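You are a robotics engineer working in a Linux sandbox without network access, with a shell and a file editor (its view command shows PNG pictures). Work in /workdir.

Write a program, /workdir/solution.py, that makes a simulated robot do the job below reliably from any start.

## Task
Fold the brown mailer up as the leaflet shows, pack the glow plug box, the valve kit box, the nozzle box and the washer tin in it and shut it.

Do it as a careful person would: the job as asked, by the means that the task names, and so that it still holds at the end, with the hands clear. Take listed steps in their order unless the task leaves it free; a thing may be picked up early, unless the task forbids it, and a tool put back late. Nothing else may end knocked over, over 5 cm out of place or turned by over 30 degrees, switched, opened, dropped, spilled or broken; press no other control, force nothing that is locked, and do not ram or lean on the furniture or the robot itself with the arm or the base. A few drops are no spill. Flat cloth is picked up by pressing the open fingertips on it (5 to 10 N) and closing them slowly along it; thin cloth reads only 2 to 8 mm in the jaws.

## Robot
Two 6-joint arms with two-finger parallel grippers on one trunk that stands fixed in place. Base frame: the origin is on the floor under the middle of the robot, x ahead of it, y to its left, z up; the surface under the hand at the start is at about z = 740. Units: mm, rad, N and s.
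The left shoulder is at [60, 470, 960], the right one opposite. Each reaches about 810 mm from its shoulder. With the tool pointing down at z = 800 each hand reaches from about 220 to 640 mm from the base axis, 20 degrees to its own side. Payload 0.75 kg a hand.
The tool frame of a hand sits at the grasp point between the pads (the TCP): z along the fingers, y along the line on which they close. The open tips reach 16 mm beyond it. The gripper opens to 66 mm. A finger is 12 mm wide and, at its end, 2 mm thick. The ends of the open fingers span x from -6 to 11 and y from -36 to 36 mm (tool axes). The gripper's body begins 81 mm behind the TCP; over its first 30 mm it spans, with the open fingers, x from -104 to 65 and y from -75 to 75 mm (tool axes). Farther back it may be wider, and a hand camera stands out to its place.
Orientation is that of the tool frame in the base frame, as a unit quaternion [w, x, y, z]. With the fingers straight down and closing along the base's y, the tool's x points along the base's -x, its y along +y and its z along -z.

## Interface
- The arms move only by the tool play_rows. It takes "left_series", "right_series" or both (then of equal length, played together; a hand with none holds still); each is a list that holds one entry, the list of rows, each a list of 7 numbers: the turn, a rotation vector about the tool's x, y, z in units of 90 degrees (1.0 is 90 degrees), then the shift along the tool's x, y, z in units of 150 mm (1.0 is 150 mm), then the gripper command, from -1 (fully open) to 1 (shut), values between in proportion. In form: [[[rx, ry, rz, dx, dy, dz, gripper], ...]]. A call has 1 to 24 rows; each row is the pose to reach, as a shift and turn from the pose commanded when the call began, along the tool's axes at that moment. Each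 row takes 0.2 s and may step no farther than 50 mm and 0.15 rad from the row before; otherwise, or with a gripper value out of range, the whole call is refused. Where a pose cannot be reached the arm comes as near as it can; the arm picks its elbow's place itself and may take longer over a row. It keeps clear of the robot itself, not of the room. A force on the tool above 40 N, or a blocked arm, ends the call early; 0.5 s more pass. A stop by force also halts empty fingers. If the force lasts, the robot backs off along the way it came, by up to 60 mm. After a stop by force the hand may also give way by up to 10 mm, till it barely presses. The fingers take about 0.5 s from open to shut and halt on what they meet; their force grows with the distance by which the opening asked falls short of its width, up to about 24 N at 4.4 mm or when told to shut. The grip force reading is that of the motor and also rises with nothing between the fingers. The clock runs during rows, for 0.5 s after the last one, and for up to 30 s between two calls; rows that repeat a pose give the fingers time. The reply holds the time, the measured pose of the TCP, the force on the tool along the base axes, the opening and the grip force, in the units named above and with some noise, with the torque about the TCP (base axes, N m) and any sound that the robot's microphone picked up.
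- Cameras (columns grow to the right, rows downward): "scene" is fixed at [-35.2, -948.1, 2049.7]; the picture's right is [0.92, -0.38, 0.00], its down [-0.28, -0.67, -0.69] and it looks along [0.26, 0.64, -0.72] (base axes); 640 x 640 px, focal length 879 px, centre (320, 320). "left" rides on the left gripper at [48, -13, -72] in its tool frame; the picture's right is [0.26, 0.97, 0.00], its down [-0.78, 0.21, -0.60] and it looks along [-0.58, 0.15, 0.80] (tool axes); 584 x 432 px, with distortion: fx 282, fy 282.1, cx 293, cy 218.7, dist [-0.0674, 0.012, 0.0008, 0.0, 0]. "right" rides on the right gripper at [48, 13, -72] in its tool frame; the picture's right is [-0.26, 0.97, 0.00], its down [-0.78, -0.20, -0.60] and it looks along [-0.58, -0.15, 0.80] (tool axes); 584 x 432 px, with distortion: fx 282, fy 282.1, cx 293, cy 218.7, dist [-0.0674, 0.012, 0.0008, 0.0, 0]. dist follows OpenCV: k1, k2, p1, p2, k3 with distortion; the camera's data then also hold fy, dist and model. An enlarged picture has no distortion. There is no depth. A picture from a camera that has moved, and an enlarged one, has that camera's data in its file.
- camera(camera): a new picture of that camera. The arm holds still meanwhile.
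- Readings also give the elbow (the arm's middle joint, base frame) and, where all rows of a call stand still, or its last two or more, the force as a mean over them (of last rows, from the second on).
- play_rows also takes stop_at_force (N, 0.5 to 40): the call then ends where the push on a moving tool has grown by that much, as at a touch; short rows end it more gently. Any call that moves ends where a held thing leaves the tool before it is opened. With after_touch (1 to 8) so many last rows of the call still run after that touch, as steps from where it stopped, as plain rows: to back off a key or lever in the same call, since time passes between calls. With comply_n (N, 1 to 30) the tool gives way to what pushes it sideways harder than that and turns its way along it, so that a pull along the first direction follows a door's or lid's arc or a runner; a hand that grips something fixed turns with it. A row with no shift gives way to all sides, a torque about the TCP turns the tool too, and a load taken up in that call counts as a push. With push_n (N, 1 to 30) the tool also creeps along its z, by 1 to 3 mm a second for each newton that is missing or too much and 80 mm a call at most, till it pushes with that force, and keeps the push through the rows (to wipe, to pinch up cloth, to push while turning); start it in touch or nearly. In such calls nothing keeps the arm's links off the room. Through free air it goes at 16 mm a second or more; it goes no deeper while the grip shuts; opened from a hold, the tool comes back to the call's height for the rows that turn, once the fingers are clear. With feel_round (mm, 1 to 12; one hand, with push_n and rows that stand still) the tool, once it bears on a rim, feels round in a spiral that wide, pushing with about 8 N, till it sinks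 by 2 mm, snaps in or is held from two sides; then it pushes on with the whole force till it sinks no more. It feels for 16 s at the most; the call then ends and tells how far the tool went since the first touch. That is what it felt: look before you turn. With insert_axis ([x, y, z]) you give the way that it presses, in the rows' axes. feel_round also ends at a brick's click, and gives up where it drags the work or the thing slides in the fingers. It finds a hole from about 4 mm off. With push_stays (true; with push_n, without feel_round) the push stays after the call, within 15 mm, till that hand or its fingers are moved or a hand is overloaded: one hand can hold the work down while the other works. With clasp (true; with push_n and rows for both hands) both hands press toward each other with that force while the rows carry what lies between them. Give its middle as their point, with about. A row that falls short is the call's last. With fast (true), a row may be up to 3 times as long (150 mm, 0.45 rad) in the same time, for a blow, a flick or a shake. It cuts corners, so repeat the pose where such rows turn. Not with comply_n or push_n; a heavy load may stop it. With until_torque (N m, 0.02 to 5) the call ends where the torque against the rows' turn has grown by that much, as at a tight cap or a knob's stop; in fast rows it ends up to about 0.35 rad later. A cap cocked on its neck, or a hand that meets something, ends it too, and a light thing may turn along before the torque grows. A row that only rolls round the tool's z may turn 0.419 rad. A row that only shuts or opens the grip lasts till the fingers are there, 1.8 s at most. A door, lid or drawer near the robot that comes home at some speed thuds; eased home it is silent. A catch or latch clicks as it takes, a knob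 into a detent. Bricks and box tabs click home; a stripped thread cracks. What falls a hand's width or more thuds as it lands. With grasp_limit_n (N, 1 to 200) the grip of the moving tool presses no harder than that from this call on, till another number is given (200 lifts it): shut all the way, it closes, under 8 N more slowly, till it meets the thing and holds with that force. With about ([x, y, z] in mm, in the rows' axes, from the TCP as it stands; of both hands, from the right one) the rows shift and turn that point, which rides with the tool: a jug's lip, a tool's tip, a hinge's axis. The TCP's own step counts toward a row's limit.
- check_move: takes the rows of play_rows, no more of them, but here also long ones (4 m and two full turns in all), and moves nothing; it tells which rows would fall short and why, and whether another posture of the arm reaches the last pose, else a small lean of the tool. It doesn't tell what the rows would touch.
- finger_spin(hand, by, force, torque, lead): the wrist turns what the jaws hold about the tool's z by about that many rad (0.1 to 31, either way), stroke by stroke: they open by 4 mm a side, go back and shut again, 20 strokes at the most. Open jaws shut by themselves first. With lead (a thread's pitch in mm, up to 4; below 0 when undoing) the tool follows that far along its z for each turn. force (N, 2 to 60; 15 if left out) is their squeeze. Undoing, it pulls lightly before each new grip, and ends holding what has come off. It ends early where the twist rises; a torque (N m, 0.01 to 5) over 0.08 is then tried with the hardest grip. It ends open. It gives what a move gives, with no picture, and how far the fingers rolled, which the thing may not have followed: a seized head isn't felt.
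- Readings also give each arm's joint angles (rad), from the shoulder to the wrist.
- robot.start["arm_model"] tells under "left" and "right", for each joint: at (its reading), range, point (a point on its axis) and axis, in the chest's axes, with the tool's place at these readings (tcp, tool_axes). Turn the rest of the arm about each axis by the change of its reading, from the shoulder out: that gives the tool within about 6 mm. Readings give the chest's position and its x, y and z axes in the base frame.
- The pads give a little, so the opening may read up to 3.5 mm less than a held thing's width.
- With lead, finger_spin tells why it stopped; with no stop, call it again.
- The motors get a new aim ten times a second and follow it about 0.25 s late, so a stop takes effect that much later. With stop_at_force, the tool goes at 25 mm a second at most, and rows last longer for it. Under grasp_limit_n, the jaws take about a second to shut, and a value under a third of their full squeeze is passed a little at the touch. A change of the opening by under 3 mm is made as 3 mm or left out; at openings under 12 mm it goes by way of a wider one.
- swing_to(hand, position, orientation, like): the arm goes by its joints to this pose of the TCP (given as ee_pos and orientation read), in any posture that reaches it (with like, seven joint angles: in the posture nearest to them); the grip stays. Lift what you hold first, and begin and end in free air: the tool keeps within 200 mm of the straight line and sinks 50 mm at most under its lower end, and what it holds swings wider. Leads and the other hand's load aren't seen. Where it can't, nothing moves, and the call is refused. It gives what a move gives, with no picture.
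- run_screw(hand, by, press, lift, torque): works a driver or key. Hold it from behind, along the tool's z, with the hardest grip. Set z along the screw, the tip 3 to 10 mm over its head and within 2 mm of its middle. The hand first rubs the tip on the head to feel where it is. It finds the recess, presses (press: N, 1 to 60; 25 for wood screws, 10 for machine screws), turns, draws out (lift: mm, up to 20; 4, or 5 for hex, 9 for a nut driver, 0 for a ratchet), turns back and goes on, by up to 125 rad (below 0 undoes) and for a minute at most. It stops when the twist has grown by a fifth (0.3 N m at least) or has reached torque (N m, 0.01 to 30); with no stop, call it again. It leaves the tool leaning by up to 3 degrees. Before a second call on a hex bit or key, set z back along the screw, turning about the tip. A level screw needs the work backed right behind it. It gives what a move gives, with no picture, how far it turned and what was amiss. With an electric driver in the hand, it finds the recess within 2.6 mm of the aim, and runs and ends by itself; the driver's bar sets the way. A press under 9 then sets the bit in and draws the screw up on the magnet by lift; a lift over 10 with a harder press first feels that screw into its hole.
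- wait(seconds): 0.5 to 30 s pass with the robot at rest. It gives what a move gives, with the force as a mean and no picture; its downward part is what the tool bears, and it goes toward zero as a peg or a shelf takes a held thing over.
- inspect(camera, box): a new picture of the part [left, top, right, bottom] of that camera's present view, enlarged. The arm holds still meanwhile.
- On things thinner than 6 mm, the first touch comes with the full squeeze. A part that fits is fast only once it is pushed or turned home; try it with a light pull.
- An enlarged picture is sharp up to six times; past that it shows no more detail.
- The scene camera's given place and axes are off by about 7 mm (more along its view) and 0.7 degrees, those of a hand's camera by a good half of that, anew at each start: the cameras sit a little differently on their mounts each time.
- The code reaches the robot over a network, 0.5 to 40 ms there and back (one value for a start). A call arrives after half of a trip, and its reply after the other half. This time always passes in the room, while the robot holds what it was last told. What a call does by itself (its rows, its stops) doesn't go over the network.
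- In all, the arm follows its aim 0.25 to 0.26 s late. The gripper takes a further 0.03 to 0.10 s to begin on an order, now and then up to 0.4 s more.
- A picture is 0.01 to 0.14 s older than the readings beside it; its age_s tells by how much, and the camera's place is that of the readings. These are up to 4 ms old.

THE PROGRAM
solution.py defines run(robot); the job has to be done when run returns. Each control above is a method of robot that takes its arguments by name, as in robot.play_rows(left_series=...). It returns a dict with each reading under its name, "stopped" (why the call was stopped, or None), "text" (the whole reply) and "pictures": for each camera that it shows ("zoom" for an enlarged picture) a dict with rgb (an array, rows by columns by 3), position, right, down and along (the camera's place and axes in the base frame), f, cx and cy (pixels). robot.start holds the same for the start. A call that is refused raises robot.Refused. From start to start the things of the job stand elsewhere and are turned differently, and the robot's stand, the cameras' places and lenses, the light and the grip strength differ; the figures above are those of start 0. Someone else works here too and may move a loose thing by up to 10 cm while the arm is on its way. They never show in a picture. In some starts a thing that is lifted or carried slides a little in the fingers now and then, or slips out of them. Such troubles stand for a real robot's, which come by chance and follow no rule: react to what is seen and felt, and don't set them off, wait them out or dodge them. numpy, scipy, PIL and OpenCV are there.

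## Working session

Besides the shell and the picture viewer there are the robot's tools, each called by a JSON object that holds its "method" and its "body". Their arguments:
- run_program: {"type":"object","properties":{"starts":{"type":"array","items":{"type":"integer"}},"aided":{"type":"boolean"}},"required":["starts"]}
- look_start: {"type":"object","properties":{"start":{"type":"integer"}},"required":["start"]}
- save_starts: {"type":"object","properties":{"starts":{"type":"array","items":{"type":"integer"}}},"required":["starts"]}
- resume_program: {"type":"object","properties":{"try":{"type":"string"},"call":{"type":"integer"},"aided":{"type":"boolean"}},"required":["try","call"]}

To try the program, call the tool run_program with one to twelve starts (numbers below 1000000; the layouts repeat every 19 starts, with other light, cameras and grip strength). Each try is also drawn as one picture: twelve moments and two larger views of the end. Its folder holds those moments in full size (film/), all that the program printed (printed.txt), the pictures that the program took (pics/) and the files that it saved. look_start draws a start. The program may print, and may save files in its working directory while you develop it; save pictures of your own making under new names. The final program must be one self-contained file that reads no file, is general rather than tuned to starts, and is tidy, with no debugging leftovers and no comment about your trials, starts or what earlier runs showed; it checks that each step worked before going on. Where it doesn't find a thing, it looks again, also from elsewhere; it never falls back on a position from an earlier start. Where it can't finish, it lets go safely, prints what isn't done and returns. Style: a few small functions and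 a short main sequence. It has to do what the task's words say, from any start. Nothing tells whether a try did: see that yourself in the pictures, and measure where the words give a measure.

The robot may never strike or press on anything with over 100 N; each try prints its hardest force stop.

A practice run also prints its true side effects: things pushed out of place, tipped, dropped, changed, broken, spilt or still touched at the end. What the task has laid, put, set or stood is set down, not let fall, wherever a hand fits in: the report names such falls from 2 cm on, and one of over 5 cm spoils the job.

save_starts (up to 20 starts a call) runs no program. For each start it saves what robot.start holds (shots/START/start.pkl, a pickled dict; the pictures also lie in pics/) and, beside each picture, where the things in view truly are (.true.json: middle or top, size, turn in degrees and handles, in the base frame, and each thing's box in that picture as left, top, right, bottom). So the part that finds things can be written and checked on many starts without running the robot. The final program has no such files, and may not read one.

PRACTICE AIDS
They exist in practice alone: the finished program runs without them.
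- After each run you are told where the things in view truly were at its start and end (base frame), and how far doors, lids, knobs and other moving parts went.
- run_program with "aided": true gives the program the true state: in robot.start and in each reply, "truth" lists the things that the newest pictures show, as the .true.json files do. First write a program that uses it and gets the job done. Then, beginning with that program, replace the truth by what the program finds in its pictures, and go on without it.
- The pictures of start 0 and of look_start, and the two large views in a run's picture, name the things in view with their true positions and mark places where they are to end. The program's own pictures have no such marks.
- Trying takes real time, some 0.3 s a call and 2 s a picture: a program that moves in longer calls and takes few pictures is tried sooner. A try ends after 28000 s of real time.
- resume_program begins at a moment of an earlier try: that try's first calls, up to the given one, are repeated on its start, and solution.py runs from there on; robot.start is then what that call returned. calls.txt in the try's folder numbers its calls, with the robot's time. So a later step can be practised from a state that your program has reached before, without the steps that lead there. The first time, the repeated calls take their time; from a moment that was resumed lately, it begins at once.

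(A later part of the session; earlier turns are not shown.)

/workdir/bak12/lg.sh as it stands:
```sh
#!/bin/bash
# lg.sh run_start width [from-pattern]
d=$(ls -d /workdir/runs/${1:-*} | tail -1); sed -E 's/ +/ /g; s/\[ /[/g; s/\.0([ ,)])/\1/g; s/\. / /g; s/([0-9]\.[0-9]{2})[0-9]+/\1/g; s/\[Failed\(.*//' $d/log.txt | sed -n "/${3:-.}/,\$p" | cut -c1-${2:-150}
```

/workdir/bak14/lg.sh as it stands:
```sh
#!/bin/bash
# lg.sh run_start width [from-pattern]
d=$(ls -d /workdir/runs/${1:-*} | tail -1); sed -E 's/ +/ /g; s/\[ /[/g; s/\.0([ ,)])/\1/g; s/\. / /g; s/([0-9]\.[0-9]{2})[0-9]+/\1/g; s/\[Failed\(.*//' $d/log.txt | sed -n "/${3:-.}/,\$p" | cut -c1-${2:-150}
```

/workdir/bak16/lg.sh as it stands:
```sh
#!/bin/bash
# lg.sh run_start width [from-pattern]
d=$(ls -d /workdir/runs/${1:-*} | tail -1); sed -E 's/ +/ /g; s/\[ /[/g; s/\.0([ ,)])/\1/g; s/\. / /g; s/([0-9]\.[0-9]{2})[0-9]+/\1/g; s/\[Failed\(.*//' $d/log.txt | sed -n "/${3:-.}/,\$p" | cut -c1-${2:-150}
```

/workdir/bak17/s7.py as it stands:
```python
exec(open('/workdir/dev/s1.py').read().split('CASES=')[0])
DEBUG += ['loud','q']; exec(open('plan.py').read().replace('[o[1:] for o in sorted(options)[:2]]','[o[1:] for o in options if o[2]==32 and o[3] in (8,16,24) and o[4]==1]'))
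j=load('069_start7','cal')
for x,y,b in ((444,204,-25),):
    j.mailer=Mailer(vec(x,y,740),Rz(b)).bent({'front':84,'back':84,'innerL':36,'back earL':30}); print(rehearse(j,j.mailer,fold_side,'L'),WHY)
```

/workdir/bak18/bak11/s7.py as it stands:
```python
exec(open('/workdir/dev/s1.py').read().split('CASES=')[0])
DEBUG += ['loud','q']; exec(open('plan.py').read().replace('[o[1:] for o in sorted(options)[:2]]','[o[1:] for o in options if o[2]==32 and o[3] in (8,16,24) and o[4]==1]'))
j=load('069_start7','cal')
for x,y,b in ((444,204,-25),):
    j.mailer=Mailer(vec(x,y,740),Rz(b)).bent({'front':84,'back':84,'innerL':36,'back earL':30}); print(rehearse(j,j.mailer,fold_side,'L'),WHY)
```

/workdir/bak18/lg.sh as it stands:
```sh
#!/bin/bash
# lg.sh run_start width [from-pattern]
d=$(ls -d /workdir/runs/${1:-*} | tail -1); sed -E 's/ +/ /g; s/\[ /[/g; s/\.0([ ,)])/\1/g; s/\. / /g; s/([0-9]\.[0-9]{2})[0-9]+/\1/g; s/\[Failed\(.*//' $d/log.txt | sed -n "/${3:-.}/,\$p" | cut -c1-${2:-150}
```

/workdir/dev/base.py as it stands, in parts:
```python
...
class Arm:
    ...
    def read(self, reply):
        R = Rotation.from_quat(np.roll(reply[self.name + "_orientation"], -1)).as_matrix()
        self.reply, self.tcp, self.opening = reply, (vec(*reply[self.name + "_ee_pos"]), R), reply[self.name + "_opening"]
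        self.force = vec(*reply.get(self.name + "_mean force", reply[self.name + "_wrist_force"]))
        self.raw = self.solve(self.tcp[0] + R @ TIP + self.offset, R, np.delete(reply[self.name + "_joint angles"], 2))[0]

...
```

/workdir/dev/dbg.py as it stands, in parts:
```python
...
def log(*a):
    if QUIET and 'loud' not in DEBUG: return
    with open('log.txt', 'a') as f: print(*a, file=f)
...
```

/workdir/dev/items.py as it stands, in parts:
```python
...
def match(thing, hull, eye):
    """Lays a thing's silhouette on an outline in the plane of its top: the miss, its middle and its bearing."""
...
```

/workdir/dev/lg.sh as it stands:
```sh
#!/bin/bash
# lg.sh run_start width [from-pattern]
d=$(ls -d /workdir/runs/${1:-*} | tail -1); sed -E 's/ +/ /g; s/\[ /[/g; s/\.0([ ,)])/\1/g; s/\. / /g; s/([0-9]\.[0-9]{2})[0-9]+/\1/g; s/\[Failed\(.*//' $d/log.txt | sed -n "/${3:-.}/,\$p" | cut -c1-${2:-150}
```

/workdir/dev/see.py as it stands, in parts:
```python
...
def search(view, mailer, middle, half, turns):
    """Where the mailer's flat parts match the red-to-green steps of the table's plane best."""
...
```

```bash
cd /workdir/dev; cat place.py items.py pack.py
```

```text
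def footprint(mailer):
    """Points on the outline of the mailer's low parts, in its own axes."""
    P = Mailer(np.zeros(3), np.eye(3), mailer.angles).rim(1e5 * UP)[0][::2]
    return P[P[:, 2] < 45]


def passage(mailer, target, angle):
    """The course that turns the mailer by an angle about the middle of its footprint while it takes it to a place."""
    P, f = footprint(mailer), np.linspace(0, 1, 3 + int(abs(angle) / 20))
    middle = (P.min(0) + P.max(0)) / 2 @ mailer.R.T
    swung = np.array([middle - Rz(a) @ middle for a in f * angle])
    dx, dy, _ = (swung + np.outer(f, target.p - mailer.p - swung[-1])).T
    return {"dx": dx, "dy": dy, "turn": f * angle}


def handles(mailer):
    """The raised panels by which the mailer can be moved."""
    return ["front"] if mailer.angles["front"] > 60 else [name for name in ("back earL", "front") if mailer.angles[name] > 23]


def tow(job, course, name):
    """Slides the mailer along a course by a raised panel."""
    angle, (u, spots) = job.mailer.angles[name], (34, (0, -30, 30)) if name == "front" else (26, (5,))
    grips = [(abs(slant) / 40 + abs(v) / 80, u, v, slant) for slant in (0, -15, 15, -30, 30) for v in spots]
    course = {key: (0, *values, values[-1]) for key, values in course.items()}
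    twist(job, name, grips, {**course, name: [max(angle, 56)] * len(course["turn"])})
    job.mailer.angles[name] = angle
    survey(job, *[name] * bool(angle < 70))


def drag(job, course):
    """Slides the flat blank straight to the end of a course by a press on it."""
    way = vec(course["dx"][-1], course["dy"][-1], 0)
    bear(job, job.arm, (40, 0, 3), 66, 13, UPRIGHT)
    job.move(job.arm, (job.arm.chain(job.arm.aim)[0] + way,), step=10, rest=1)
    job.mailer.p = job.mailer.p + way
    let_go(job, job.arm)
    survey(job)


def shift(job, course):
    names = handles(job.mailer)
    if len(names) > 1:
        names.sort(key=lambda name: rehearse(job, job.mailer, tow, course, name))
    tow(job, course, names[0]) if names else drag(job, course)


def rehearse(job, mailer, action, *arguments):
    """How hard the hardest move of an action would be with the mailer in some place."""
    rehearsal = Rehearsal(job, mailer); QUIET.append(1)
    try:
        action(rehearsal, *arguments)
        return max(rehearsal.costs)
    except Failed as why:
        WHY[:] = [why, len(rehearsal.costs)]
        return np.inf
    finally: QUIET.pop(); SCAN[:] = np.round(rehearsal.costs[1:], 1)


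def places(job, facings, ahead, held):
    """Free places for the mailer, likeliest first: near one of the facings, about that far ahead, and with the spot held (y) in the right hand's reach."""
    mailer, bench, found = job.mailer.levelled(), job.bench, []
    p = np.array(list(product(range(324, 517, 12), range(-24, 397, 6), [TABLE])))
    (x, y, _), outline = p.T, footprint(mailer)
    for bearing in mailer.bearing + np.arange(0, 360, 5 if handles(mailer) else 360):
        P = placed(outline, p, Rz(bearing))
        clear = np.minimum(bench.aside(P), bench.support(P) + 0.25 * np.linalg.norm(outline, axis=1)).min(1)
        askew = np.min([abs((bearing - facing + 180) % 360 - 180) for facing in facings], 0)
        stretch = np.linalg.norm((p + held * Rz(bearing)[:, 1] - job.right.points[1])[:, :2], axis=1)
        elbow_room = bench.aside(p - 265 * np.sign(held) * Rz(bearing)[:, 1] + 45 * UP)
        cost = (askew / 12 + ((x - ahead) / 45) ** 2 + ((y - 180) / 110) ** 2 + (stretch - 640).clip(0) ** 2 / 900 * bool(held)
                + (30 - clear).clip(0) ** 2 / 250 + (20 - elbow_room).clip(0) / 15)
        found += [(c, *at, bearing) for c, at in zip(cost[clear > 0], p[clear > 0])]
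    found = np.array(found).reshape(-1, 5)
    while len(found):
        best = found[found[:, 0].argmin()]
        yield Mailer(best[1:4], Rz(best[4]), mailer.angles)
        found = found[np.linalg.norm((found - best)[:, 1:] * (1, 1, 1, 4), axis=1) > 36]


def arrange(job, stage, wish):
    """Moves the mailer, if need be, to where a rehearsal shows that the hands can do a stage with ease. Tells whether it did."""
    def clear(course):
        return min(job.bench.aside(placed(outline, m.p, m.R)).min() for m in map(mailer.bent, steps(course, 8)))

    def hardship(m):
        return rehearse(job, m, *stage) + max(0, 372 - m.p[0]) / 20

    mailer = job.mailer.levelled()
    outline, best = footprint(mailer), (hardship(mailer) - 0.5, None); log('here', mailer.p, round(mailer.bearing), best[0], np.array(SCAN), WHY)
    if best[0] < 1.9:
        return False
    stand_back(job)
    for k, target in zip(range(60), places(job, *wish)):
        if best[0] < 1.5 + k / 4:
            break
        angle = round(target.bearing - mailer.bearing + 180) % 360 - 180
        for course in [passage(mailer, target, a) for a in (angle, angle - np.copysign(360, angle)) if abs(a) < 250]:
            cost = max(min(0, clear({"turn": (0, 0)})) - clear(course), 0) / 4; log('way', target.p, round(target.bearing), round(course["turn"][-1]), round(cost, 1))
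            if cost < 4 and (cost := max(cost, rehearse(job, mailer, shift, course))) < best[0]:
                best = min(best, (max(cost, hardship(target)), course), key=lambda b: b[0]); log('there', round(cost, 1), best[0], np.array(SCAN), WHY)
                if cost < 1.5:
                    break
    if np.isinf(best[0]):
        raise Failed("there is no place where the hands can do it")
    if best[1]:
        shift(job, best[1])
        job.mailer = job.mailer.levelled()
    return bool(best[1])


def stand_back(job):
    """Lets go of whatever the hands hold or press, and parks them."""
    job.held = None
    for arm in job.arms:
        with suppress(Failed):
            if arm.taken_from:
                put_back(job, arm)
            elif arm.load.any() and arm.gap > 19:
                let_go(job, arm)
            elif off_fingers(*arm.pose, arm.opening, job.mailer.rim(1e5 * UP)[0]) < 25:
                job.move(arm, (None, None, min(arm.opening + 24, 66)), rest=2)
                withdraw(job, arm, 90)
        park(job, arm)


class Thing:
    """A thing to pack: its size and hue, where it enters the box and ends (x, y), its turn there and the hand's roll."""

    def __init__(self, name, size, hue, entry, end, turned, roll):
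        self.name, self.size, self.hue, self.round = name, vec(*size), hue, size[0] == size[1]
        self.entry, self.end, self.turned, self.roll, self.spins = entry, end, turned, roll, range(0, 360, 20 if self.round else 180)
        self.p, self.bearing, self.checked = None, 0.0, False

    def rim(self, bearing):
        """Points round its outline, from its middle."""
        ring = WAYS if self.round else vec((1, 1), (1, -1), (-1, 1), (-1, -1))
        return ring * self.size[:2] / 2 @ Rz(bearing)[:2, :2].T

    def corners(self):
        return self.p + np.vstack([np.insert(self.rim(self.bearing), 2, s * self.size[2] / 2, 1) for s in (1, -1)])


WAYS = np.array([Rz(a)[:2, 0] for a in range(0, 360, 10)])
PITCHES = range(-48, 49, 12)
THINGS = (("glow plug box", (104, 22, 20), (195, 255), (12, 0), (12, 0), 90, -24),
          ("washer tin", (43, 43, 18), (-25, 16), (-22, -4), (4, -4), 0, 0),
          ("nozzle box", (58, 26, 20), (36, 72), (-13, -52), (-3, -49), 0, -10),
          ("valve kit box", (62, 36, 18), (85, 175), (-13, 48), (-4, 45), 0, 10))


def match(thing, hull, eye):
    """Lays a thing's silhouette on an outline in the plane of its top: the miss, its middle and its bearing."""
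    rims = np.array([thing.rim(bearing) for bearing in range(0, 180, 180 if thing.round else 2)])
    middles, reach = np.tile(hull.mean(0), (len(rims), 1)), (hull @ WAYS.T).max(0)
    for _ in range(3):
        top = rims + middles[:, None]
        foot = eye[:2] + (top - eye[:2]) * eye[2] / (eye[2] + thing.size[2])
        miss = reach - (np.hstack([top, foot]) @ WAYS.T).max(1)
        middles = middles + 2 * miss @ WAYS / len(WAYS)
    miss = miss.std(1) + np.abs(miss.mean(1) + 1) / 3
    return miss.min(), *middles[miss.argmin()], 2.0 * miss.argmin()


def spot(view, thing, near, half, floor=BOARD):
    """Finds a thing by its colour and outline round a place, on the board or else lower down, and notes where it is."""
    uv, found = view.chart(near, half, 1, floor + thing.size[2]), [(2.5,)]
    hue, colour, light = cv2.cvtColor(sample(view.rgb - 8, uv), cv2.COLOR_RGB2HSV).transpose(2, 0, 1)
    fitting = ((hue - thing.hue[0]) % 360 < np.ptp(thing.hue)) & (light > 25) & (sample(view.free, uv) > 0.5)
    glare = (colour < 0.13) & (light > 200)
    for least, more in product(np.arange(0.13, 0.75, 0.08), (False, glare)):
        mask = cv2.morphologyEx((fitting & (colour > least) | more).astype("u1"), cv2.MORPH_CLOSE, np.ones((7, 7)))
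        for contour in cv2.findContours(mask, cv2.RETR_LIST, cv2.CHAIN_APPROX_SIMPLE)[0]:
            hull = cv2.convexHull(contour)
            if cv2.contourArea(contour, True) < 0 and 0.55 < cv2.contourArea(hull) / thing.size[:2].prod() < 2.8:
                found.append(match(thing, hull[:, 0, ::-1] + vec(*near[:2]) - half, view.p - (floor + thing.size[2]) * UP))
    miss, *place = min(found); LAST[:] = sorted(round(float(f[0]), 1) for f in found)[:3]
    if place:
        thing.p, thing.bearing = vec(*place[:2], floor + thing.size[2] / 2), place[2]
        around = sample(view.red, view.project(thing.p + np.c_[WAYS * (thing.size[:2] / 2 + 14), WAYS[:, 0] * 0] @ Rz(thing.bearing).T))
        if floor == BOARD and (around < 0).mean() > 0.6:
            return spot(view, thing, thing.p, 110, TABLE)
    return bool(place)


def hover(job, target, side):
    """Takes the camera that gets there best over a place, a little to one side, and gives its picture."""
    def best(arm):
        p = job.station(arm, target, HANDS, 260)
        q, room = arm.solve(p, HANDS)
        aside = np.linalg.norm((p + HANDS @ arm.mount[0] - target - side)[:, :2], axis=1)
        cost = strain(q, room) + aside / 50 + np.linalg.norm(q - arm.aim, axis=1) / 6 + crowding(job, arm, p, HANDS, 66, job.mailer, (), 30, False)
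        return cost.min(), arm, q[cost.argmin()]

    _, arm, q = min(map(best, job.arms), key=lambda found: found[0]); log('hover', arm.name, round(_, 1))
    park(job, job.other(arm))
    go(job, arm, q)
    return job.picture(arm)


def find(job, thing):
    """Looks for a thing where it was last seen, then on the board, in the box and all over the table, each time from another side."""
    board = vec(*np.argwhere(job.bench.board).mean(0) * 4 + job.bench.corner, BOARD) if job.bench.board.any() else job.mailer.p
    places = [board + vec(x, 0, 0) for x in (0, 90, -90)] + [job.mailer.p] + [vec(x, y, BOARD) for y in (-110, -280, 60) for x in (520, 360)]
    for place in [thing.p] * (thing.p is not None) + places:
        view = hover(job, place, Rz(next(job.sides)) @ vec(-80, 0, 0))
        seen = [other for other in job.things if spot(view, other, place, 250)]; log('find', *['%s %s %d' % (t.name[:4], t.p, t.bearing) for t in seen])
        if thing in seen:
            return
    raise Failed(f"the {thing.name} was not found")


def inside(job, thing):
    return (np.abs((thing.corners() - job.mailer.p) @ job.mailer.R)[:, :2] < (58, 86)).all()


def ease(job, arm, poses, gap, raised):
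    """The cost of the easiest of some poses (own cost, position, axes, option) that are reached from straight above, and its option."""
    own, p, R = (np.array([pose[k] for pose in poses]) for k in range(3))
    cost = own + np.max([strain(*arm.solve(p + up * UP, R)) for up in (0, 85)], 0)
    cost += crowding(job, arm, p + raised * UP, R, gap, job.mailer, (), 2, False)
    return cost.min(), poses[cost.argmin()][3]


def clearings(job):
    """Level, free places that both hands reach: on the bare table, or where a packed thing stood."""
    P = np.array(list(product(range(280, 440, 20), range(-80, 121, 20), [TABLE])))
    P = [*P[np.minimum(job.bench.read(job.bench.clear, P), job.bench.support(P)) > 55], *job.vacated]
    taken = np.vstack([cloud(job.mailer, NAMES)] + [thing.p for thing in job.things if thing.p is not None])
    return [p for p in P if np.linalg.norm((taken - p)[:, :2], axis=1).min() > 85]


def setting(job, thing, pitch, spin, place, up, at):
    """The hand's pose that holds a thing over a place or, without one, over a spot in the box."""
    A = job.mailer.R @ Rz(thing.turned) @ Rx(thing.roll) if place is None else np.eye(3)
    p, R = job.mailer.at(*at, 3) if place is None else place, A @ Rz(spin) @ Ry(pitch) @ DOWN
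    return p + np.abs(A[2]) @ thing.size / 2 * UP + up * A[:, 2] + 3 * R[:, 2], R


def transfer(job, thing):
    """Sets a thing in the box or, where no hand reaches both, on a clearing between the hands. Tells whether it is in the box."""
    def pick(pitch, spin, roll, up=0):
        R = Rz(thing.bearing + spin) @ Rx(roll) @ Ry(pitch) @ DOWN
        return thing.p + (3 - abs(roll) / 5) * R[:, 2] + up * UP, R

    def put(pitch, spin, place, up=0, at=thing.entry):
        return setting(job, thing, pitch, spin, place, up, at)

    def detour(place):
        far = lambda p: np.linalg.norm((p - job.left.points[1])[:2])
        return 0 if place is None else 3 + max(0, far(place) - 540) / 25 + 9 * (far(place) > far(thing.p) - 20)

    def plan(arm, pitch, places):
        spins = thing.spins
        a, grip = ease(job, arm, [(abs(r) / 15, *pick(pitch, s, r), (pitch, s, r)) for s in spins for r in (0, -11, 11, -22, 22)], wide, 20)
        b, goal = ease(job, arm, [(detour(p), *put(pitch, s, p, 0, thing.end), (pitch, s, p)) for p in places for s in (spins if p is None else range(0, 360, 20))],
                       thing.size[1] + 5, 20 * (places[0] is not None))
        return a + b + abs(pitch) / 40, arm, grip, goal

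    def holds():
        return abs(arm.opening - thing.size[1] + 1) < 6 or not job.real

    wide, others = min(66, thing.size[1] + 24), clearings(job)
    cost, arm, grip, goal = min((plan(arm, pitch, places) for arm in job.arms for pitch in PITCHES
                                 for places in ([None], others) if places), key=lambda found: found[0])
    log('transfer', thing.name, round(cost, 1), arm.name, grip, goal)
    if cost > 12:
        raise Failed(f"the {thing.name} is out of reach")
    job.costs.append((cost - detour(goal[2])) / 2)
    park(job, job.other(arm))
    (p, R), before, bearing = pick(*grip), thing.p, thing.bearing
    go(job, arm, arm.solve(p + R @ vec(20, 0, -45) + 25 * UP, R)[0])
    if job.real and not (spot(job.picture(arm), thing, before, 110) or thing.checked):
        log('nospot', LAST); find(job, thing)
        thing.checked = np.linalg.norm(thing.p - before) < 8
        return False
    thing.checked = False
    thing.bearing = bearing + (thing.bearing - bearing + 90) % 180 - 90; log('close', LAST[:1], thing.p - before, thing.bearing - bearing)
    if np.linalg.norm(thing.p - before) > 25 or abs(thing.bearing - bearing) > 15:
        return False
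    job.move(arm, (*pick(*grip, 30), wide), pick(*grip, 12), pick(*grip), step=20, rest=1)
    job.move(arm, (None, None, 0), rest=8, grasp_limit_n=9); show(job, 'grip', arm)
    p, R = pick(*grip)
    arm.taken_from = p, R, (thing.corners() - p) @ R
    job.move(arm, pick(*grip, 10), pick(*grip, 85))
    if holds():
        (arrive if goal[2] is None else go)(job, arm, arm.solve(*put(*goal, 80))[0], True)
    if holds():
        job.move(arm, put(*goal, 70), put(*goal, 20), put(*goal, 8), put(*goal, 2), put(*goal, 2, thing.end), put(*goal, -1, thing.end), step=15, rest=1); show(job, 'put', arm)
        kept, arm.taken_from = holds(), ()
        job.move(arm, (None, None, thing.size[1] + 5), rest=2)
        job.move(arm, put(*goal, 25, thing.end), put(*goal, 85), step=15)
    if arm.taken_from or not kept:
        arm.taken_from = (); log('lost')
        return find(job, thing)
    job.vacated.append(thing.p - thing.size[2] / 2 * UP)
    thing.p, thing.bearing = put(*goal, 3, thing.end)[0], goal[1] * (not thing.round)
    return goal[2] is None


def put_back(job, arm):
    """Sets what the hand holds down where it was taken from."""
    (p, R, _), arm.taken_from = arm.taken_from, ()
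    job.move(arm, (arm.pose[0] + 80 * UP, None, 0))
    go(job, arm, arm.solve(p + 80 * UP, R)[0], True)
    job.move(arm, (p + 10 * UP,), (p + UP,), step=15, rest=1)
    job.move(arm, (None, None, 66), rest=2)
    job.move(arm, (p + 80 * UP,))


def stow(job, thing):
    for _ in range(7):
        job.bench.level(thing.p)
        if inside(job, thing) or transfer(job, thing):
            return job.things.remove(thing)
    raise Failed(f"the {thing.name} could not be put in the box")


def find_things(job):
    stand_back(job)
    for thing in job.things:
        if thing.p is None and job.real:
            find(job, thing)


def pack(job):
    for thing in job.things[:]:
        stow(job, thing)
    if not job.real:
        shut(job)
```

```bash
cd /workdir/dev; for d in ../runs/106* ../runs/107*; do grep -q 'mark s11' $d/log.txt || continue; echo -n "${d#*start}: "; sed -n '/mark s11/,$p' $d/log.txt | grep -A3 -E "^choose [0-9.]+ \[-?[0-9]+, 0, -?1\]" | grep ^look | head -2 | sed -E 's/ +/ /g' | tr '\n' '|'; echo; done; python3 - <<'E'
import cv2,numpy as np,glob,re
ims=[]
for r in ('107_start125','107_start123','107_start120','107_start118'):
    L=open(f'/workdir/runs/{r}/log.txt').read().split('mark s11')[1]
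    n=int(re.findall(r'choose [\d.]+ \[-?\d+, 0, -?1\]\n@(\d+)',L)[1])
    f=min(glob.glob(f'/workdir/runs/{r}/ov_*.jpg'),key=lambda f:abs(int(f.split('ov_')[1][:-4])-n-2))
    ims.append(cv2.putText(cv2.imread(f),r+' '+f[-7:-4],(3,14),0,.5,(0,255,255)))
cv2.imwrite('/workdir/pics/m.png',np.vstack([np.hstack(ims[:2]),np.hstack(ims[2:])]))
E
```

```text
102: look 0.89 131 [-2.1 -3.1 1.5] 0.2|look 0.85 104 [ 0.2 -1.9 0.1] -0.4|
103: look 0.88 111 [ 3.8 4.9 -0.7] -0.5|look 0.67 78 [-0.8 -4.3 0.8] -0.3|
107: look 0.92 165 [ 0.2 -0.2 0.3] 0.4|look 0.75 130 [-2.4 -0.3 -0.9] 0.1|
108: look 0.83 149 [-0.5 2.5 -0.9] -0.6|look 0.66 113 [-0.2 -1.1 -0.4] -0.0|
90: look 0.94 139 [ 1.3 -2.7 -3.6] 0.0|look 0.75 138 [-3.7 -1.3 -1.2] 0.5|
97: look 0.82 131 [-0.7 1.6 2.1] 0.2|look 0.74 132 [-1.1 1.2 0.3] 0.3|
110: look 0.69 104 [-0.7 1.4 -3.5] 0.9|look 0.45 68 [0.2 2.9 0.1] 0.3|
112: look 0.83 147 [-0.8 -2.5 0.3] -0.6|look 0.64 77 [ 0.1 -0.1 0.2] -0.4|
113: look 0.81 116 [-0.5 1.2 -0.1] -0.1|look 0.7 99 [-0. -0.4 -1.3] 0.1|
114: look 0.95 165 [-4.2 -0.7 -1.8] -0.2|look 0.74 91 [-0.5 2.1 -1.6] -0.9|
115: look 0.89 184 [-4.3 0. -1. ] -0.2|look 0.75 88 [ 1.8 -0.8 -1.5] 0.0|
117: look 0.88 169 [ 1.7 -2.7 -1.7] -0.3|look 0.68 102 [-1.7 0.7 -2.2] 0.6|
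118: look 0.9 132 [ 0.1 -0.3 0.5] -0.2|look 0.73 108 [ 1.3 0.3 -1.2] 0.6|
119: look 0.7 106 [ 1.3 -2.6 -4.6] -0.4|look 0.77 132 [-4.7 -1. -2.3] 0.5|
120: look 0.93 134 [-0.9 -1.9 -0.8] 0.1|look 0.51 76 [ 2.9 1.5 -0.9] -0.5|
123: look 0.94 159 [ 0.1 1.2 -2.8] -0.2|look 0.72 142 [ 3. 0.5 -2.2] 0.0|
125: look 0.95 177 [-1.1 1.9 -1.7] -0.2|look 0.66 110 [-2.3 0.6 -0.7] 0.6|
```

View /workdir/pics/m.png

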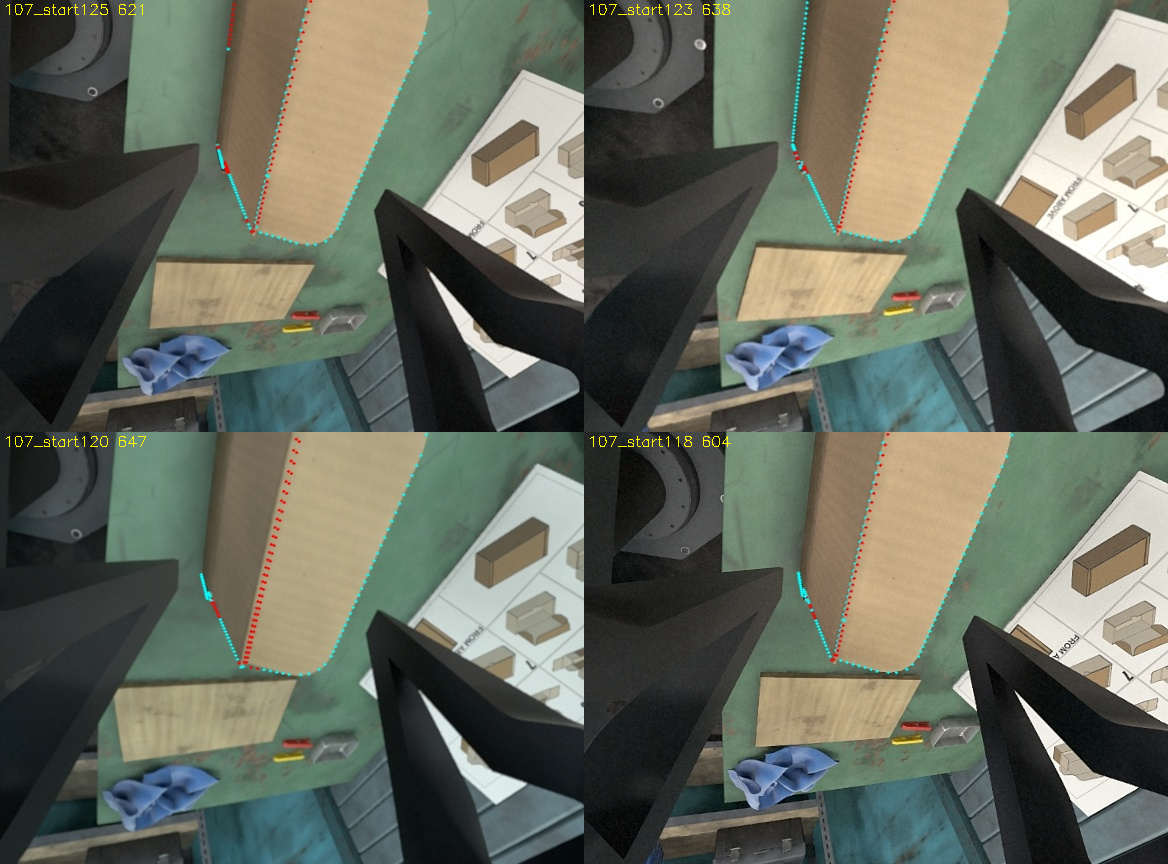

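```bash
cd /workdir/dev; ./lg.sh 107_start117 130 'mark s6' | sed '/mark s7/q' | grep -vE "^(go|@)"; cat s7.py; python3 - <<'E'
import glob,re,numpy as np
for d in sorted(glob.glob('/workdir/runs/107*')):
    S={}
    for l in open(d+'/log.txt'):
        if l.lstrip().startswith('#'): S.update({k:float(v) for k,v in re.findall(r'(\w+)=(-?\d+)',l)})
    a=np.radians(S.get('yaw',0)); R=np.array([[np.cos(a),np.sin(a)],[-np.sin(a),np.cos(a)]])
    print(d[-3:],*['%s %s z%d t%d'%(k,np.round(R@(S[k+'x']-S['x'],S[k+'y']-S['y'])).astype(int),S[k+'z'],S.get(k+'t',0)) for k in ('gl','wa','no','va')], len(re.findall('lost|nospot',open(d+'/log.txt').read())))
E
```

```text
== mark s6 306 702.1
here [451.5 186.1 740 ] -31 inf [] 
 #307 BW=88
way [408 186 740.] -16 15 0.0
there 0.1 1.30 [0.7 1.3 1.3] 
choose 0.06 [34, 0, 0, -1]
look 0.76 77 [-5 -1.4 -2 ] -0.2
 #317 z=745 tilt=3
gripped 1.8
 #318 x=412 yaw=-19
 #319 x=400 yaw=-15
 #321 z=741 tilt=0
look 0.76 179 [-3.9 3.2 -1.3] 0.4
here [400.1 191.5 740 ] -16 0.69 [0.8 1.2 1.2] 
choose 0.75 [30, -90, 0]
look 0.71 193 [4.1 0 0.8] 0.4
hold 12 -37 [-0.9 -4.9 29.6] [7.1 0.7 2 ]
choose 1.18 [33, 3, -25, 1]
look 0.08 11 [-0.6 0 0.1] -0.6
FAILED the mailer is not where it was
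look 0.66 236 [0.4 4.5 -1.7] 0.7
look 0.67 239 [0.4 4.4 -1.7] 0.6
gauge front 87 4 88.0
gauge back 88 4 88.2
gauge lid 1 4 0.4
look 0.61 178 [1.9 -2.8 1.3] -0.2
look 0.67 191 [1.9 -3.5 2.7] -0.2
gauge front 89 4 88.0
gauge back 87 4 88.2
gauge lid 2 4 0.4
look 0.45 185 [-1.6 -1.1 -0 ] -0.3
look 0.44 180 [-1.5 -1 -0.2] -0.4
look 0.45 185 [-1.6 -1.1 -0 ] -0.4
gauge front 89 0.5 88.0
gauge back 85 4 88.2
gauge lid 2 4 0.4
look 0.6 159 [-0.8 -0.2 -1.5] -0.0
look 0.63 134 [0.2 -1.4 -0.6] -0.3
gauge front 88 4 88.0
gauge back 88 4 88.2
gauge lid 1 4 0.4
here [402.4 190.3 740 ] -16 0.70 [0.7 1.2 1.2] 
choose 0.74 [30, -90, 0]
look 0.74 201 [1.6 1.1 0.6] 0.3
hold 10 -35 [-1.4 -3.3 30 ] [2.7 2.3 1.7]
choose 1.19 [33, 3, -25, 1]
look 0.04 6 [-1.9 0.4 -0.3] -0.0
FAILED the mailer is not where it was
 #364 y=194
look 0.73 215 [3 -1.2 -0.8] -0.4
look 0.61 159 [3.3 -1.2 -0.9] -0.5
gauge front 88 4 88.0
gauge back 88 4 88.2
gauge lid 1 4 0.4
look 0.71 264 [-3.8 1 2.2] 0.5
look 0.71 265 [-3.8 1 2.1] 0.4
gauge front 90 0.6 88.0
gauge back 88 4 88.2
gauge lid 2 1.3 0.4
look 0.68 178 [4.5 -1.1 0.7] 0.6
look 0.68 179 [4.5 -1.2 0.6] 0.5
gauge back 85 0.9 88.2
here [405.5 188.1 740 ] -15 0.70 [0.7 1.2 1.2] 
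choose 0.74 [30, -90, 0]
look 0.75 206 [-2.1 2.5 -1.2] -0.3
hold 14 -39 [1.6 1.9 31.5] [-4.4 4.6 0.5]
choose 1.16 [33, 3, -25, 1]
look 0.33 34 [2.1 -2.9 -1.8] 0.2
gripped 2.1
 #388 LLW=38
 #389 LLW=86
 #390 LLW=127 ROW=-2 z=744
 #392 LLW=70 ROW=-0
choose 1.19 [-15, 33, 1]
look 0.62 93 [1.2 -1.3 1.5] 0.3
 #398 LLW=163 ROW=3 L=-2 tilt=3
 #399 LLW=98 ROW=-0 tilt=0
 #400 LLW=90
look 0.85 167 [-1.1 0.9 -3.5] -1.9
gauge wingL 90 1.1 90.3
== mark s7 403 935.6
exec(open('/workdir/dev/off.py').read())
import time, io, contextlib
from multiprocessing import Pool
def log(*a):
    if not QUIET and a[0] in SHOW: print('  ',*a)
SHOW=('here','there','way') if 'v' in sys.argv else ()
A,B=map(int,sys.argv[1:3])
def one(run):
    out=io.StringIO()
    with contextlib.redirect_stdout(out):
        job=load(run,'s%d'%(A-1)); job=Rehearsal(job,job.mailer); print(run,end=': ')
        for k,(task,stage,wish) in list(enumerate(STAGES))[A:B+1]:
            t=time.process_time(); job.costs=[0]; m0=job.mailer
            try: wish and arrange(job,stage,wish); moved=np.linalg.norm(job.mailer.at(99,0)-m0.at(99,0))>3; stage[0](job,*stage[1:])
            except Failed as e: print(k,'FAILED',e); break
            print('[%d %s%s %ds]'%(k,int(moved)*('(%d,%d,%d) '%(*job.mailer.p[:2],job.mailer.bearing)),np.round(job.costs[1:],1) if 'c' in sys.argv else round(max(job.costs),1),time.process_time()-t),end=' ')
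if __name__=='__main__':
    runs=[os.path.basename(d) for a in sys.argv[3:] if len(a)>1 for d in sorted(glob.glob('/workdir/runs/'+a)) if os.path.exists(d+'/mark_s%d.json'%(A-1))]
    with Pool(2) as P:
        for o in P.imap(one,runs): print(re.sub(' +',' ',o),flush=True)
110 gl [39 -5] z753 t0 wa [  7 -10] z753 t1 no [ -1 -54] z753 t0 va [-7 43] z752 t0 0
111 gl [ 140 -376] z762 t0 wa [  13 -426] z761 t0 no [ -42 -350] z762 t0 va [  75 -350] z761 t0 0
112 gl [42  3] z753 t0 wa [ 6 -4] z752 t0 no [  1 -52] z755 t0 va [-2 49] z752 t0 0
113 gl [38  7] z753 t0 wa [ 7 -2] z752 t1 no [ -3 -53] z755 t0 va [-9 49] z752 t0 1
114 gl [40 -3] z753 t0 wa [ 2 -6] z753 t0 no [ -3 -51] z755 t0 va [-4 49] z752 t0 2
115 gl [40  2] z753 t0 wa [ 5 -4] z752 t0 no [  2 -48] z755 t0 va [-6 49] z752 t0 2
117 gl [35  2] z753 t180 wa [ 3 -5] z753 t1 no [-12 -52] z753 t0 va [-10  47] z752 t0 4
118 gl [35 -4] z754 t0 wa [ 3 -5] z752 t0 no [ -6 -52] z755 t0 va [-7 46] z752 t1 1
119 gl [37  2] z753 t0 wa [ 3 -4] z752 t1 no [ -7 -49] z755 t0 va [-7 48] z752 t0 0
120 gl [36 -2] z753 t0 wa [ 0 -6] z753 t0 no [ -5 -51] z755 t0 va [-4 46] z752 t0 0
123 gl [35  3] z753 t0 wa [-1 -4] z752 t0 no [ -6 -53] z754 t0 va [-10  48] z752 t0 0
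125 gl [41 -1] z753 t0 wa [-4 -5] z752 t0 no [-12 -52] z755 t0 va [-9 48] z752 t0 0
```

```bash
cd /workdir/dev; ./lg.sh 107_start117 120 'mark s10' | sed '/mark s11/q' | grep -vE "^(go|@|look|way|there|choose|hover|gauge)" | cut -c1-110 | head -70; for s in 113 114 115 118; do ./lg.sh 107_start$s 100 'mark s10' | grep -B4 -A3 -E "^lost|^nospot" | grep -E "^ #|^lost|^nospot|^transfer" | tr '\n' '|'; echo; done
```

```text
== mark s10 568 1293.5
here [384.3 158.5 740 ] 172 inf [] 
 #576 x=380
gripped 1.8
 #577 y=186 yaw=198
 #578 x=377
here [380.3 183.8 740 ] -162 0.85 [1.4 0.4 0.3 0.5 0.3 0.9 0.8 0.9 1 0 0.3] 
transfer glow plug box 7.3 right (-12, 0, -22) (-12, 60, array([400., 0., 740.]))
close [0.9] [0.2 -0.5 0 ] 0.0
grip 1343.3 tips [-110.5 341.1 19.1] [-133 342 28.2] err [1.8 -2.5 0.4] F [5.6 1.5 2.3] pred [-13.8 -3 4.4] op
 TXT 589 1345.7 ['stopped in row 4 (right hand): the held thing left the tool; the commanded pose is now the m
lost
find glow [603.1 -104.1 762 ] 106 valv [535.8 -85.2 761 ] 108
transfer glow plug box 7.3 right (-12, 0, -22) (-12, 60, array([400., 0., 740.]))
close [0.8] [1.3 -1 0 ] 0.0
 #605 glt=3
grip 1379.6 tips [-112.4 343.5 16.1] [-135.6 344.4 25.6] err [-1.2 -0.5 -2.5] F [-1.1 0.2 1.5] pred [-13.6 -3 
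 TXT 606 1381.8 ['stopped in row 4 (right hand): the held thing left the tool; the commanded pose is now the m
 #606 glt=0
lost
find glow [607.2 -103.8 762 ] 108 valv [536 -87.3 761 ] 106
transfer glow plug box 7.3 right (-12, 0, -22) (-12, 60, array([400., 0., 740.]))
close [0.7] [-0.3 -1.1 0 ] -2.0
 #615 glt=3
grip 1393.5 tips [-113.5 343.8 17.1] [-136.4 344.8 26.4] err [0.2 -0.7 -1.5] F [2.8 1.1 1.9] pred [-14.1 -3.1 
 TXT 616 1395.9 ['stopped in row 4 (right hand): the held thing left the tool; the commanded pose is now the m
 #616 glt=0
lost
find glow [605.8 -103.8 762 ] 106 wash [484.4 -172 761 ] 0 nozz [420.2 -103.4 762 ] 98 valv [535.5 -86.8 761 ]
transfer glow plug box 7.3 right (-12, 0, -22) (-12, 60, array([400., 0., 740.]))
close [0.9] [0.5 -1.1 0 ] 0.0
grip 1407.8 tips [-111.3 343.6 19.4] [-133.7 344.5 28.5] err [2.1 -0.7 0.7] F [6.3 2.1 2.6] pred [-14 -3 4.4] 
 #626 glz=844 glt=10
 TXT 627 1412.1 ['stopped in row 9 (right hand): the held thing left the tool; the commanded pose is now the m
 #627 glx=590 gly=-34 glz=762 glt=180
lost
find glow [591.3 -39.1 762 ] 100 valv [535.5 -85.1 761 ] 112
transfer glow plug box 7.6 right (24, 180, 22) (24, 260, array([400., 0., 740.]))
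close [0.5] [0.3 -0.8 0 ] 0.0
grip 1425.6 tips [-143.2 279.6 29.3] [-120.9 276.3 20 ] err [-1.2 -1 1.6] F [7.4 2.1 2.3] pred [31.3 8.6 5.3] 
 #637 gly=-36 glz=843 glt=171
 #638 glx=395 gly=4 glz=822 glt=167
 #639 gly=7 glz=750 glt=180
put 1433.6 tips [27.7 182.4 13.1] [46.5 172.4 13 ] err [-0.7 -2.5 6.8] F [3.9 2.4 7.3] pred [5.1 4 6.3] op 21.
transfer glow plug box 0.8 left (0, 0, 0) (0, 180, None)
close [0.5] [-1 0.2 -0.3] 0.0
grip 1454.2 tips [31.3 182.7 7.1] [50.3 172.7 7.2] err [2.1 -1.6 0.2] F [2.8 -9.6 2.2] pred [-6.9 18.8 3.4] op
 #649 gly=5 glz=835
 #650 glx=419 gly=97 glz=1038 glt=163
 #651 glx=396 gly=195 glz=824 glt=155
 #654 glx=367 gly=184 glz=756
put 1469.8 tips [20.2 0 21.9] [0.7 0 13.2] err [-3.3 0.1 4.6] F [-2.2 0.8 9.4] pred [-5 4.7 6.2] op 21.4 7.3
 #655 glz=753 glt=180
 #656 glx=364
transfer washer tin 5.2 right (12, 180, 0) (12, 260, array([399.2, 1.4, 740 ]))
close [0.5] [2.1 0.9 0 ] 0.0
grip 1487.5 tips [17.2 390.9 16.3] [4.1 351.2 16.3] err [1.9 0.4 -1.8] F [1.4 1.1 2.7] pred [-5.9 -1.1 6 ] op 
 #663 waz=845
 #664 wax=421 way=-35 waz=834 wat=16
 #665 wax=397 way=8 waz=830 wat=1
 #666 waz=749
put 1499.4 tips [19.8 188.1 6.7] [56.7 168.4 6.7] err [-0.1 -0.6 1.6] F [0.6 0.1 4.2] pred [-6.9 -3.9 5.4] op 
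transfer washer tin 1.1 left (24, 180, 0) (24, 180, None)
close [0.4] [-1.7 2.3 -0.1] 0.0
grip 1521.3 tips [45.7 194.6 4 ] [32.9 154.2 4 ] err [1.2 -1.9 -2.1] F [0.6 -3.7 1.4] pred [0.5 -7.2 5.8] op 4
 #677 waz=838
 #678 wax=423 way=130 waz=1013 wat=40
 #679 wax=393 way=201 waz=833 wat=1
 #681 glx=342 gly=173 wax=370 way=190 waz=753
put 1535.9 tips [4.9 -25.3 8.6] [4.8 16.9 8.8] err [-0.4 -0.2 0.5] F [-3.6 2.2 2 ] pred [-3.2 2.1 6.1] op 42.2
nospot [2.5, 2.7, 2.7]|
lost| #524 gly=0|lost|
 #604 glx=406 gly=-46|lost|nospot [2.5, 2.6, 2.6]|
 #521 glx=455 gly=144|lost|
```

```bash
cd /workdir/dev; cat > tr.py <<'E'
import glob,re,sys,numpy as np
rows=[]
for r in sys.argv[1:]:
  for d in sorted(glob.glob('/workdir/runs/'+r+'*')):
    for seg in open(d+'/log.txt').read().split('\ntransfer ')[1:]:
        seg=seg.split('== mark')[0]; m=re.match(r'(\w\w).* ([\d.]+) (left|right) \((-?\d+), (\d+), (-?\d+)\) \(.*(None|array)',seg); g=re.search(r'\ngrip [\d.]+ tips \[(.*?)\] \[(.*?)\].* op (.*)',seg)
        if not g: continue
        z=[float(g[k].split()[2]) for k in (1,2)]
        rows.append((abs(int(m[6])),m[1],'LOST'*('\nlost' in seg),'L'*('left the tool' in seg),d[-3:],m[3],m[2],m[4],m[7],z,g[3], re.findall(r'row (\d+)',seg)[::2]))
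from collections import Counter
print(sorted(Counter((r[0],r[1],r[2]) for r in rows).items()))
for r in sorted(rows):
    if r[0]==22 or r[2] or r[3]: print(*r)
E
python3 tr.py 095 096 106 107
```

```text
[((0, 'gl', ''), 34), ((0, 'gl', 'LOST'), 6), ((0, 'no', ''), 29), ((0, 'no', 'LOST'), 1), ((0, 'va', ''), 43), ((0, 'va', 'LOST'), 3), ((0, 'wa', ''), 41), ((0, 'wa', 'LOST'), 2), ((11, 'gl', ''), 7), ((11, 'no', ''), 9), ((11, 'no', 'LOST'), 1), ((11, 'va', ''), 4), ((11, 'wa', ''), 3), ((22, 'gl', ''), 7), ((22, 'gl', 'LOST'), 4), ((22, 'va', 'LOST'), 1)]
0 gl LOST  115 left 0.8 0 None [6.9, 7.0] 13.3 0.1 []
0 gl LOST  118 left 0.1 0 None [5.9, 5.9] 14.8 0.0 []
0 gl LOST  t35 right 3.4 0 array [29.5, 29.2] 25.2 1.8 []
0 gl LOST L 103 right 4.3 -12 array [15.2, 15.1] 21.4 8.2 ['4']
0 gl LOST L 114 left 0.9 0 None [6.1, 6.2] 21.4 7.1 ['4']
0 gl LOST L 114 right 6.0 -24 array [18.2, 18.1] 21.4 7.2 ['4']
0 no LOST  108 left 6.0 -24 None [15.4, 15.4] 0.4 0.0 []
0 va LOST  t47 left 0.8 12 None [3.8, 3.8] 20.6 0.1 []
0 va LOST L t90 left 0.7 12 None [5.2, 5.0] 35.2 7.0 ['4']
0 va LOST L t90 left 1.2 12 None [4.3, 4.5] 35.2 6.9 ['1']
0 wa LOST L t60 right 4.6 12 array [16.1, 15.9] 41.9 7.1 ['4']
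0 wa LOST L t90 right 3.4 0 array [18.8, 18.7] 42.5 7.4 ['4']
11 no LOST L 108 left 1.9 12 None [16.8, 21.9] 26.8 8.8 ['4']
22 gl   102 right 6.2 -12 array [20.0, 29.3] 24.6 6.3 []
22 gl   110 left 2.7 12 None [20.3, 29.6] 24.7 7.4 []
22 gl   112 left 7.1 24 None [20.3, 29.7] 24.4 8.1 []
22 gl   115 left 2.2 0 None [7.3, 16.4] 24.2 6.8 []
22 gl   117 right 7.6 24 array [29.3, 20.0] 24.3 8.1 []
22 gl   t55 left 7.2 24 None [19.6, 28.9] 24.5 7.0 []
22 gl   t60 right 6.8 -12 array [18.4, 27.7] 24.6 6.9 []
22 gl LOST L 117 right 7.3 -12 array [16.1, 25.6] 25.1 7.5 ['4']
22 gl LOST L 117 right 7.3 -12 array [17.1, 26.4] 24.8 5.8 ['4']
22 gl LOST L 117 right 7.3 -12 array [19.1, 28.2] 24.3 6.0 ['4']
22 gl LOST L 117 right 7.3 -12 array [19.4, 28.5] 24.1 7.3 ['9']
22 va LOST  107 left 2.6 12 None [21.7, 31.7] 26.5 1.2 []
```

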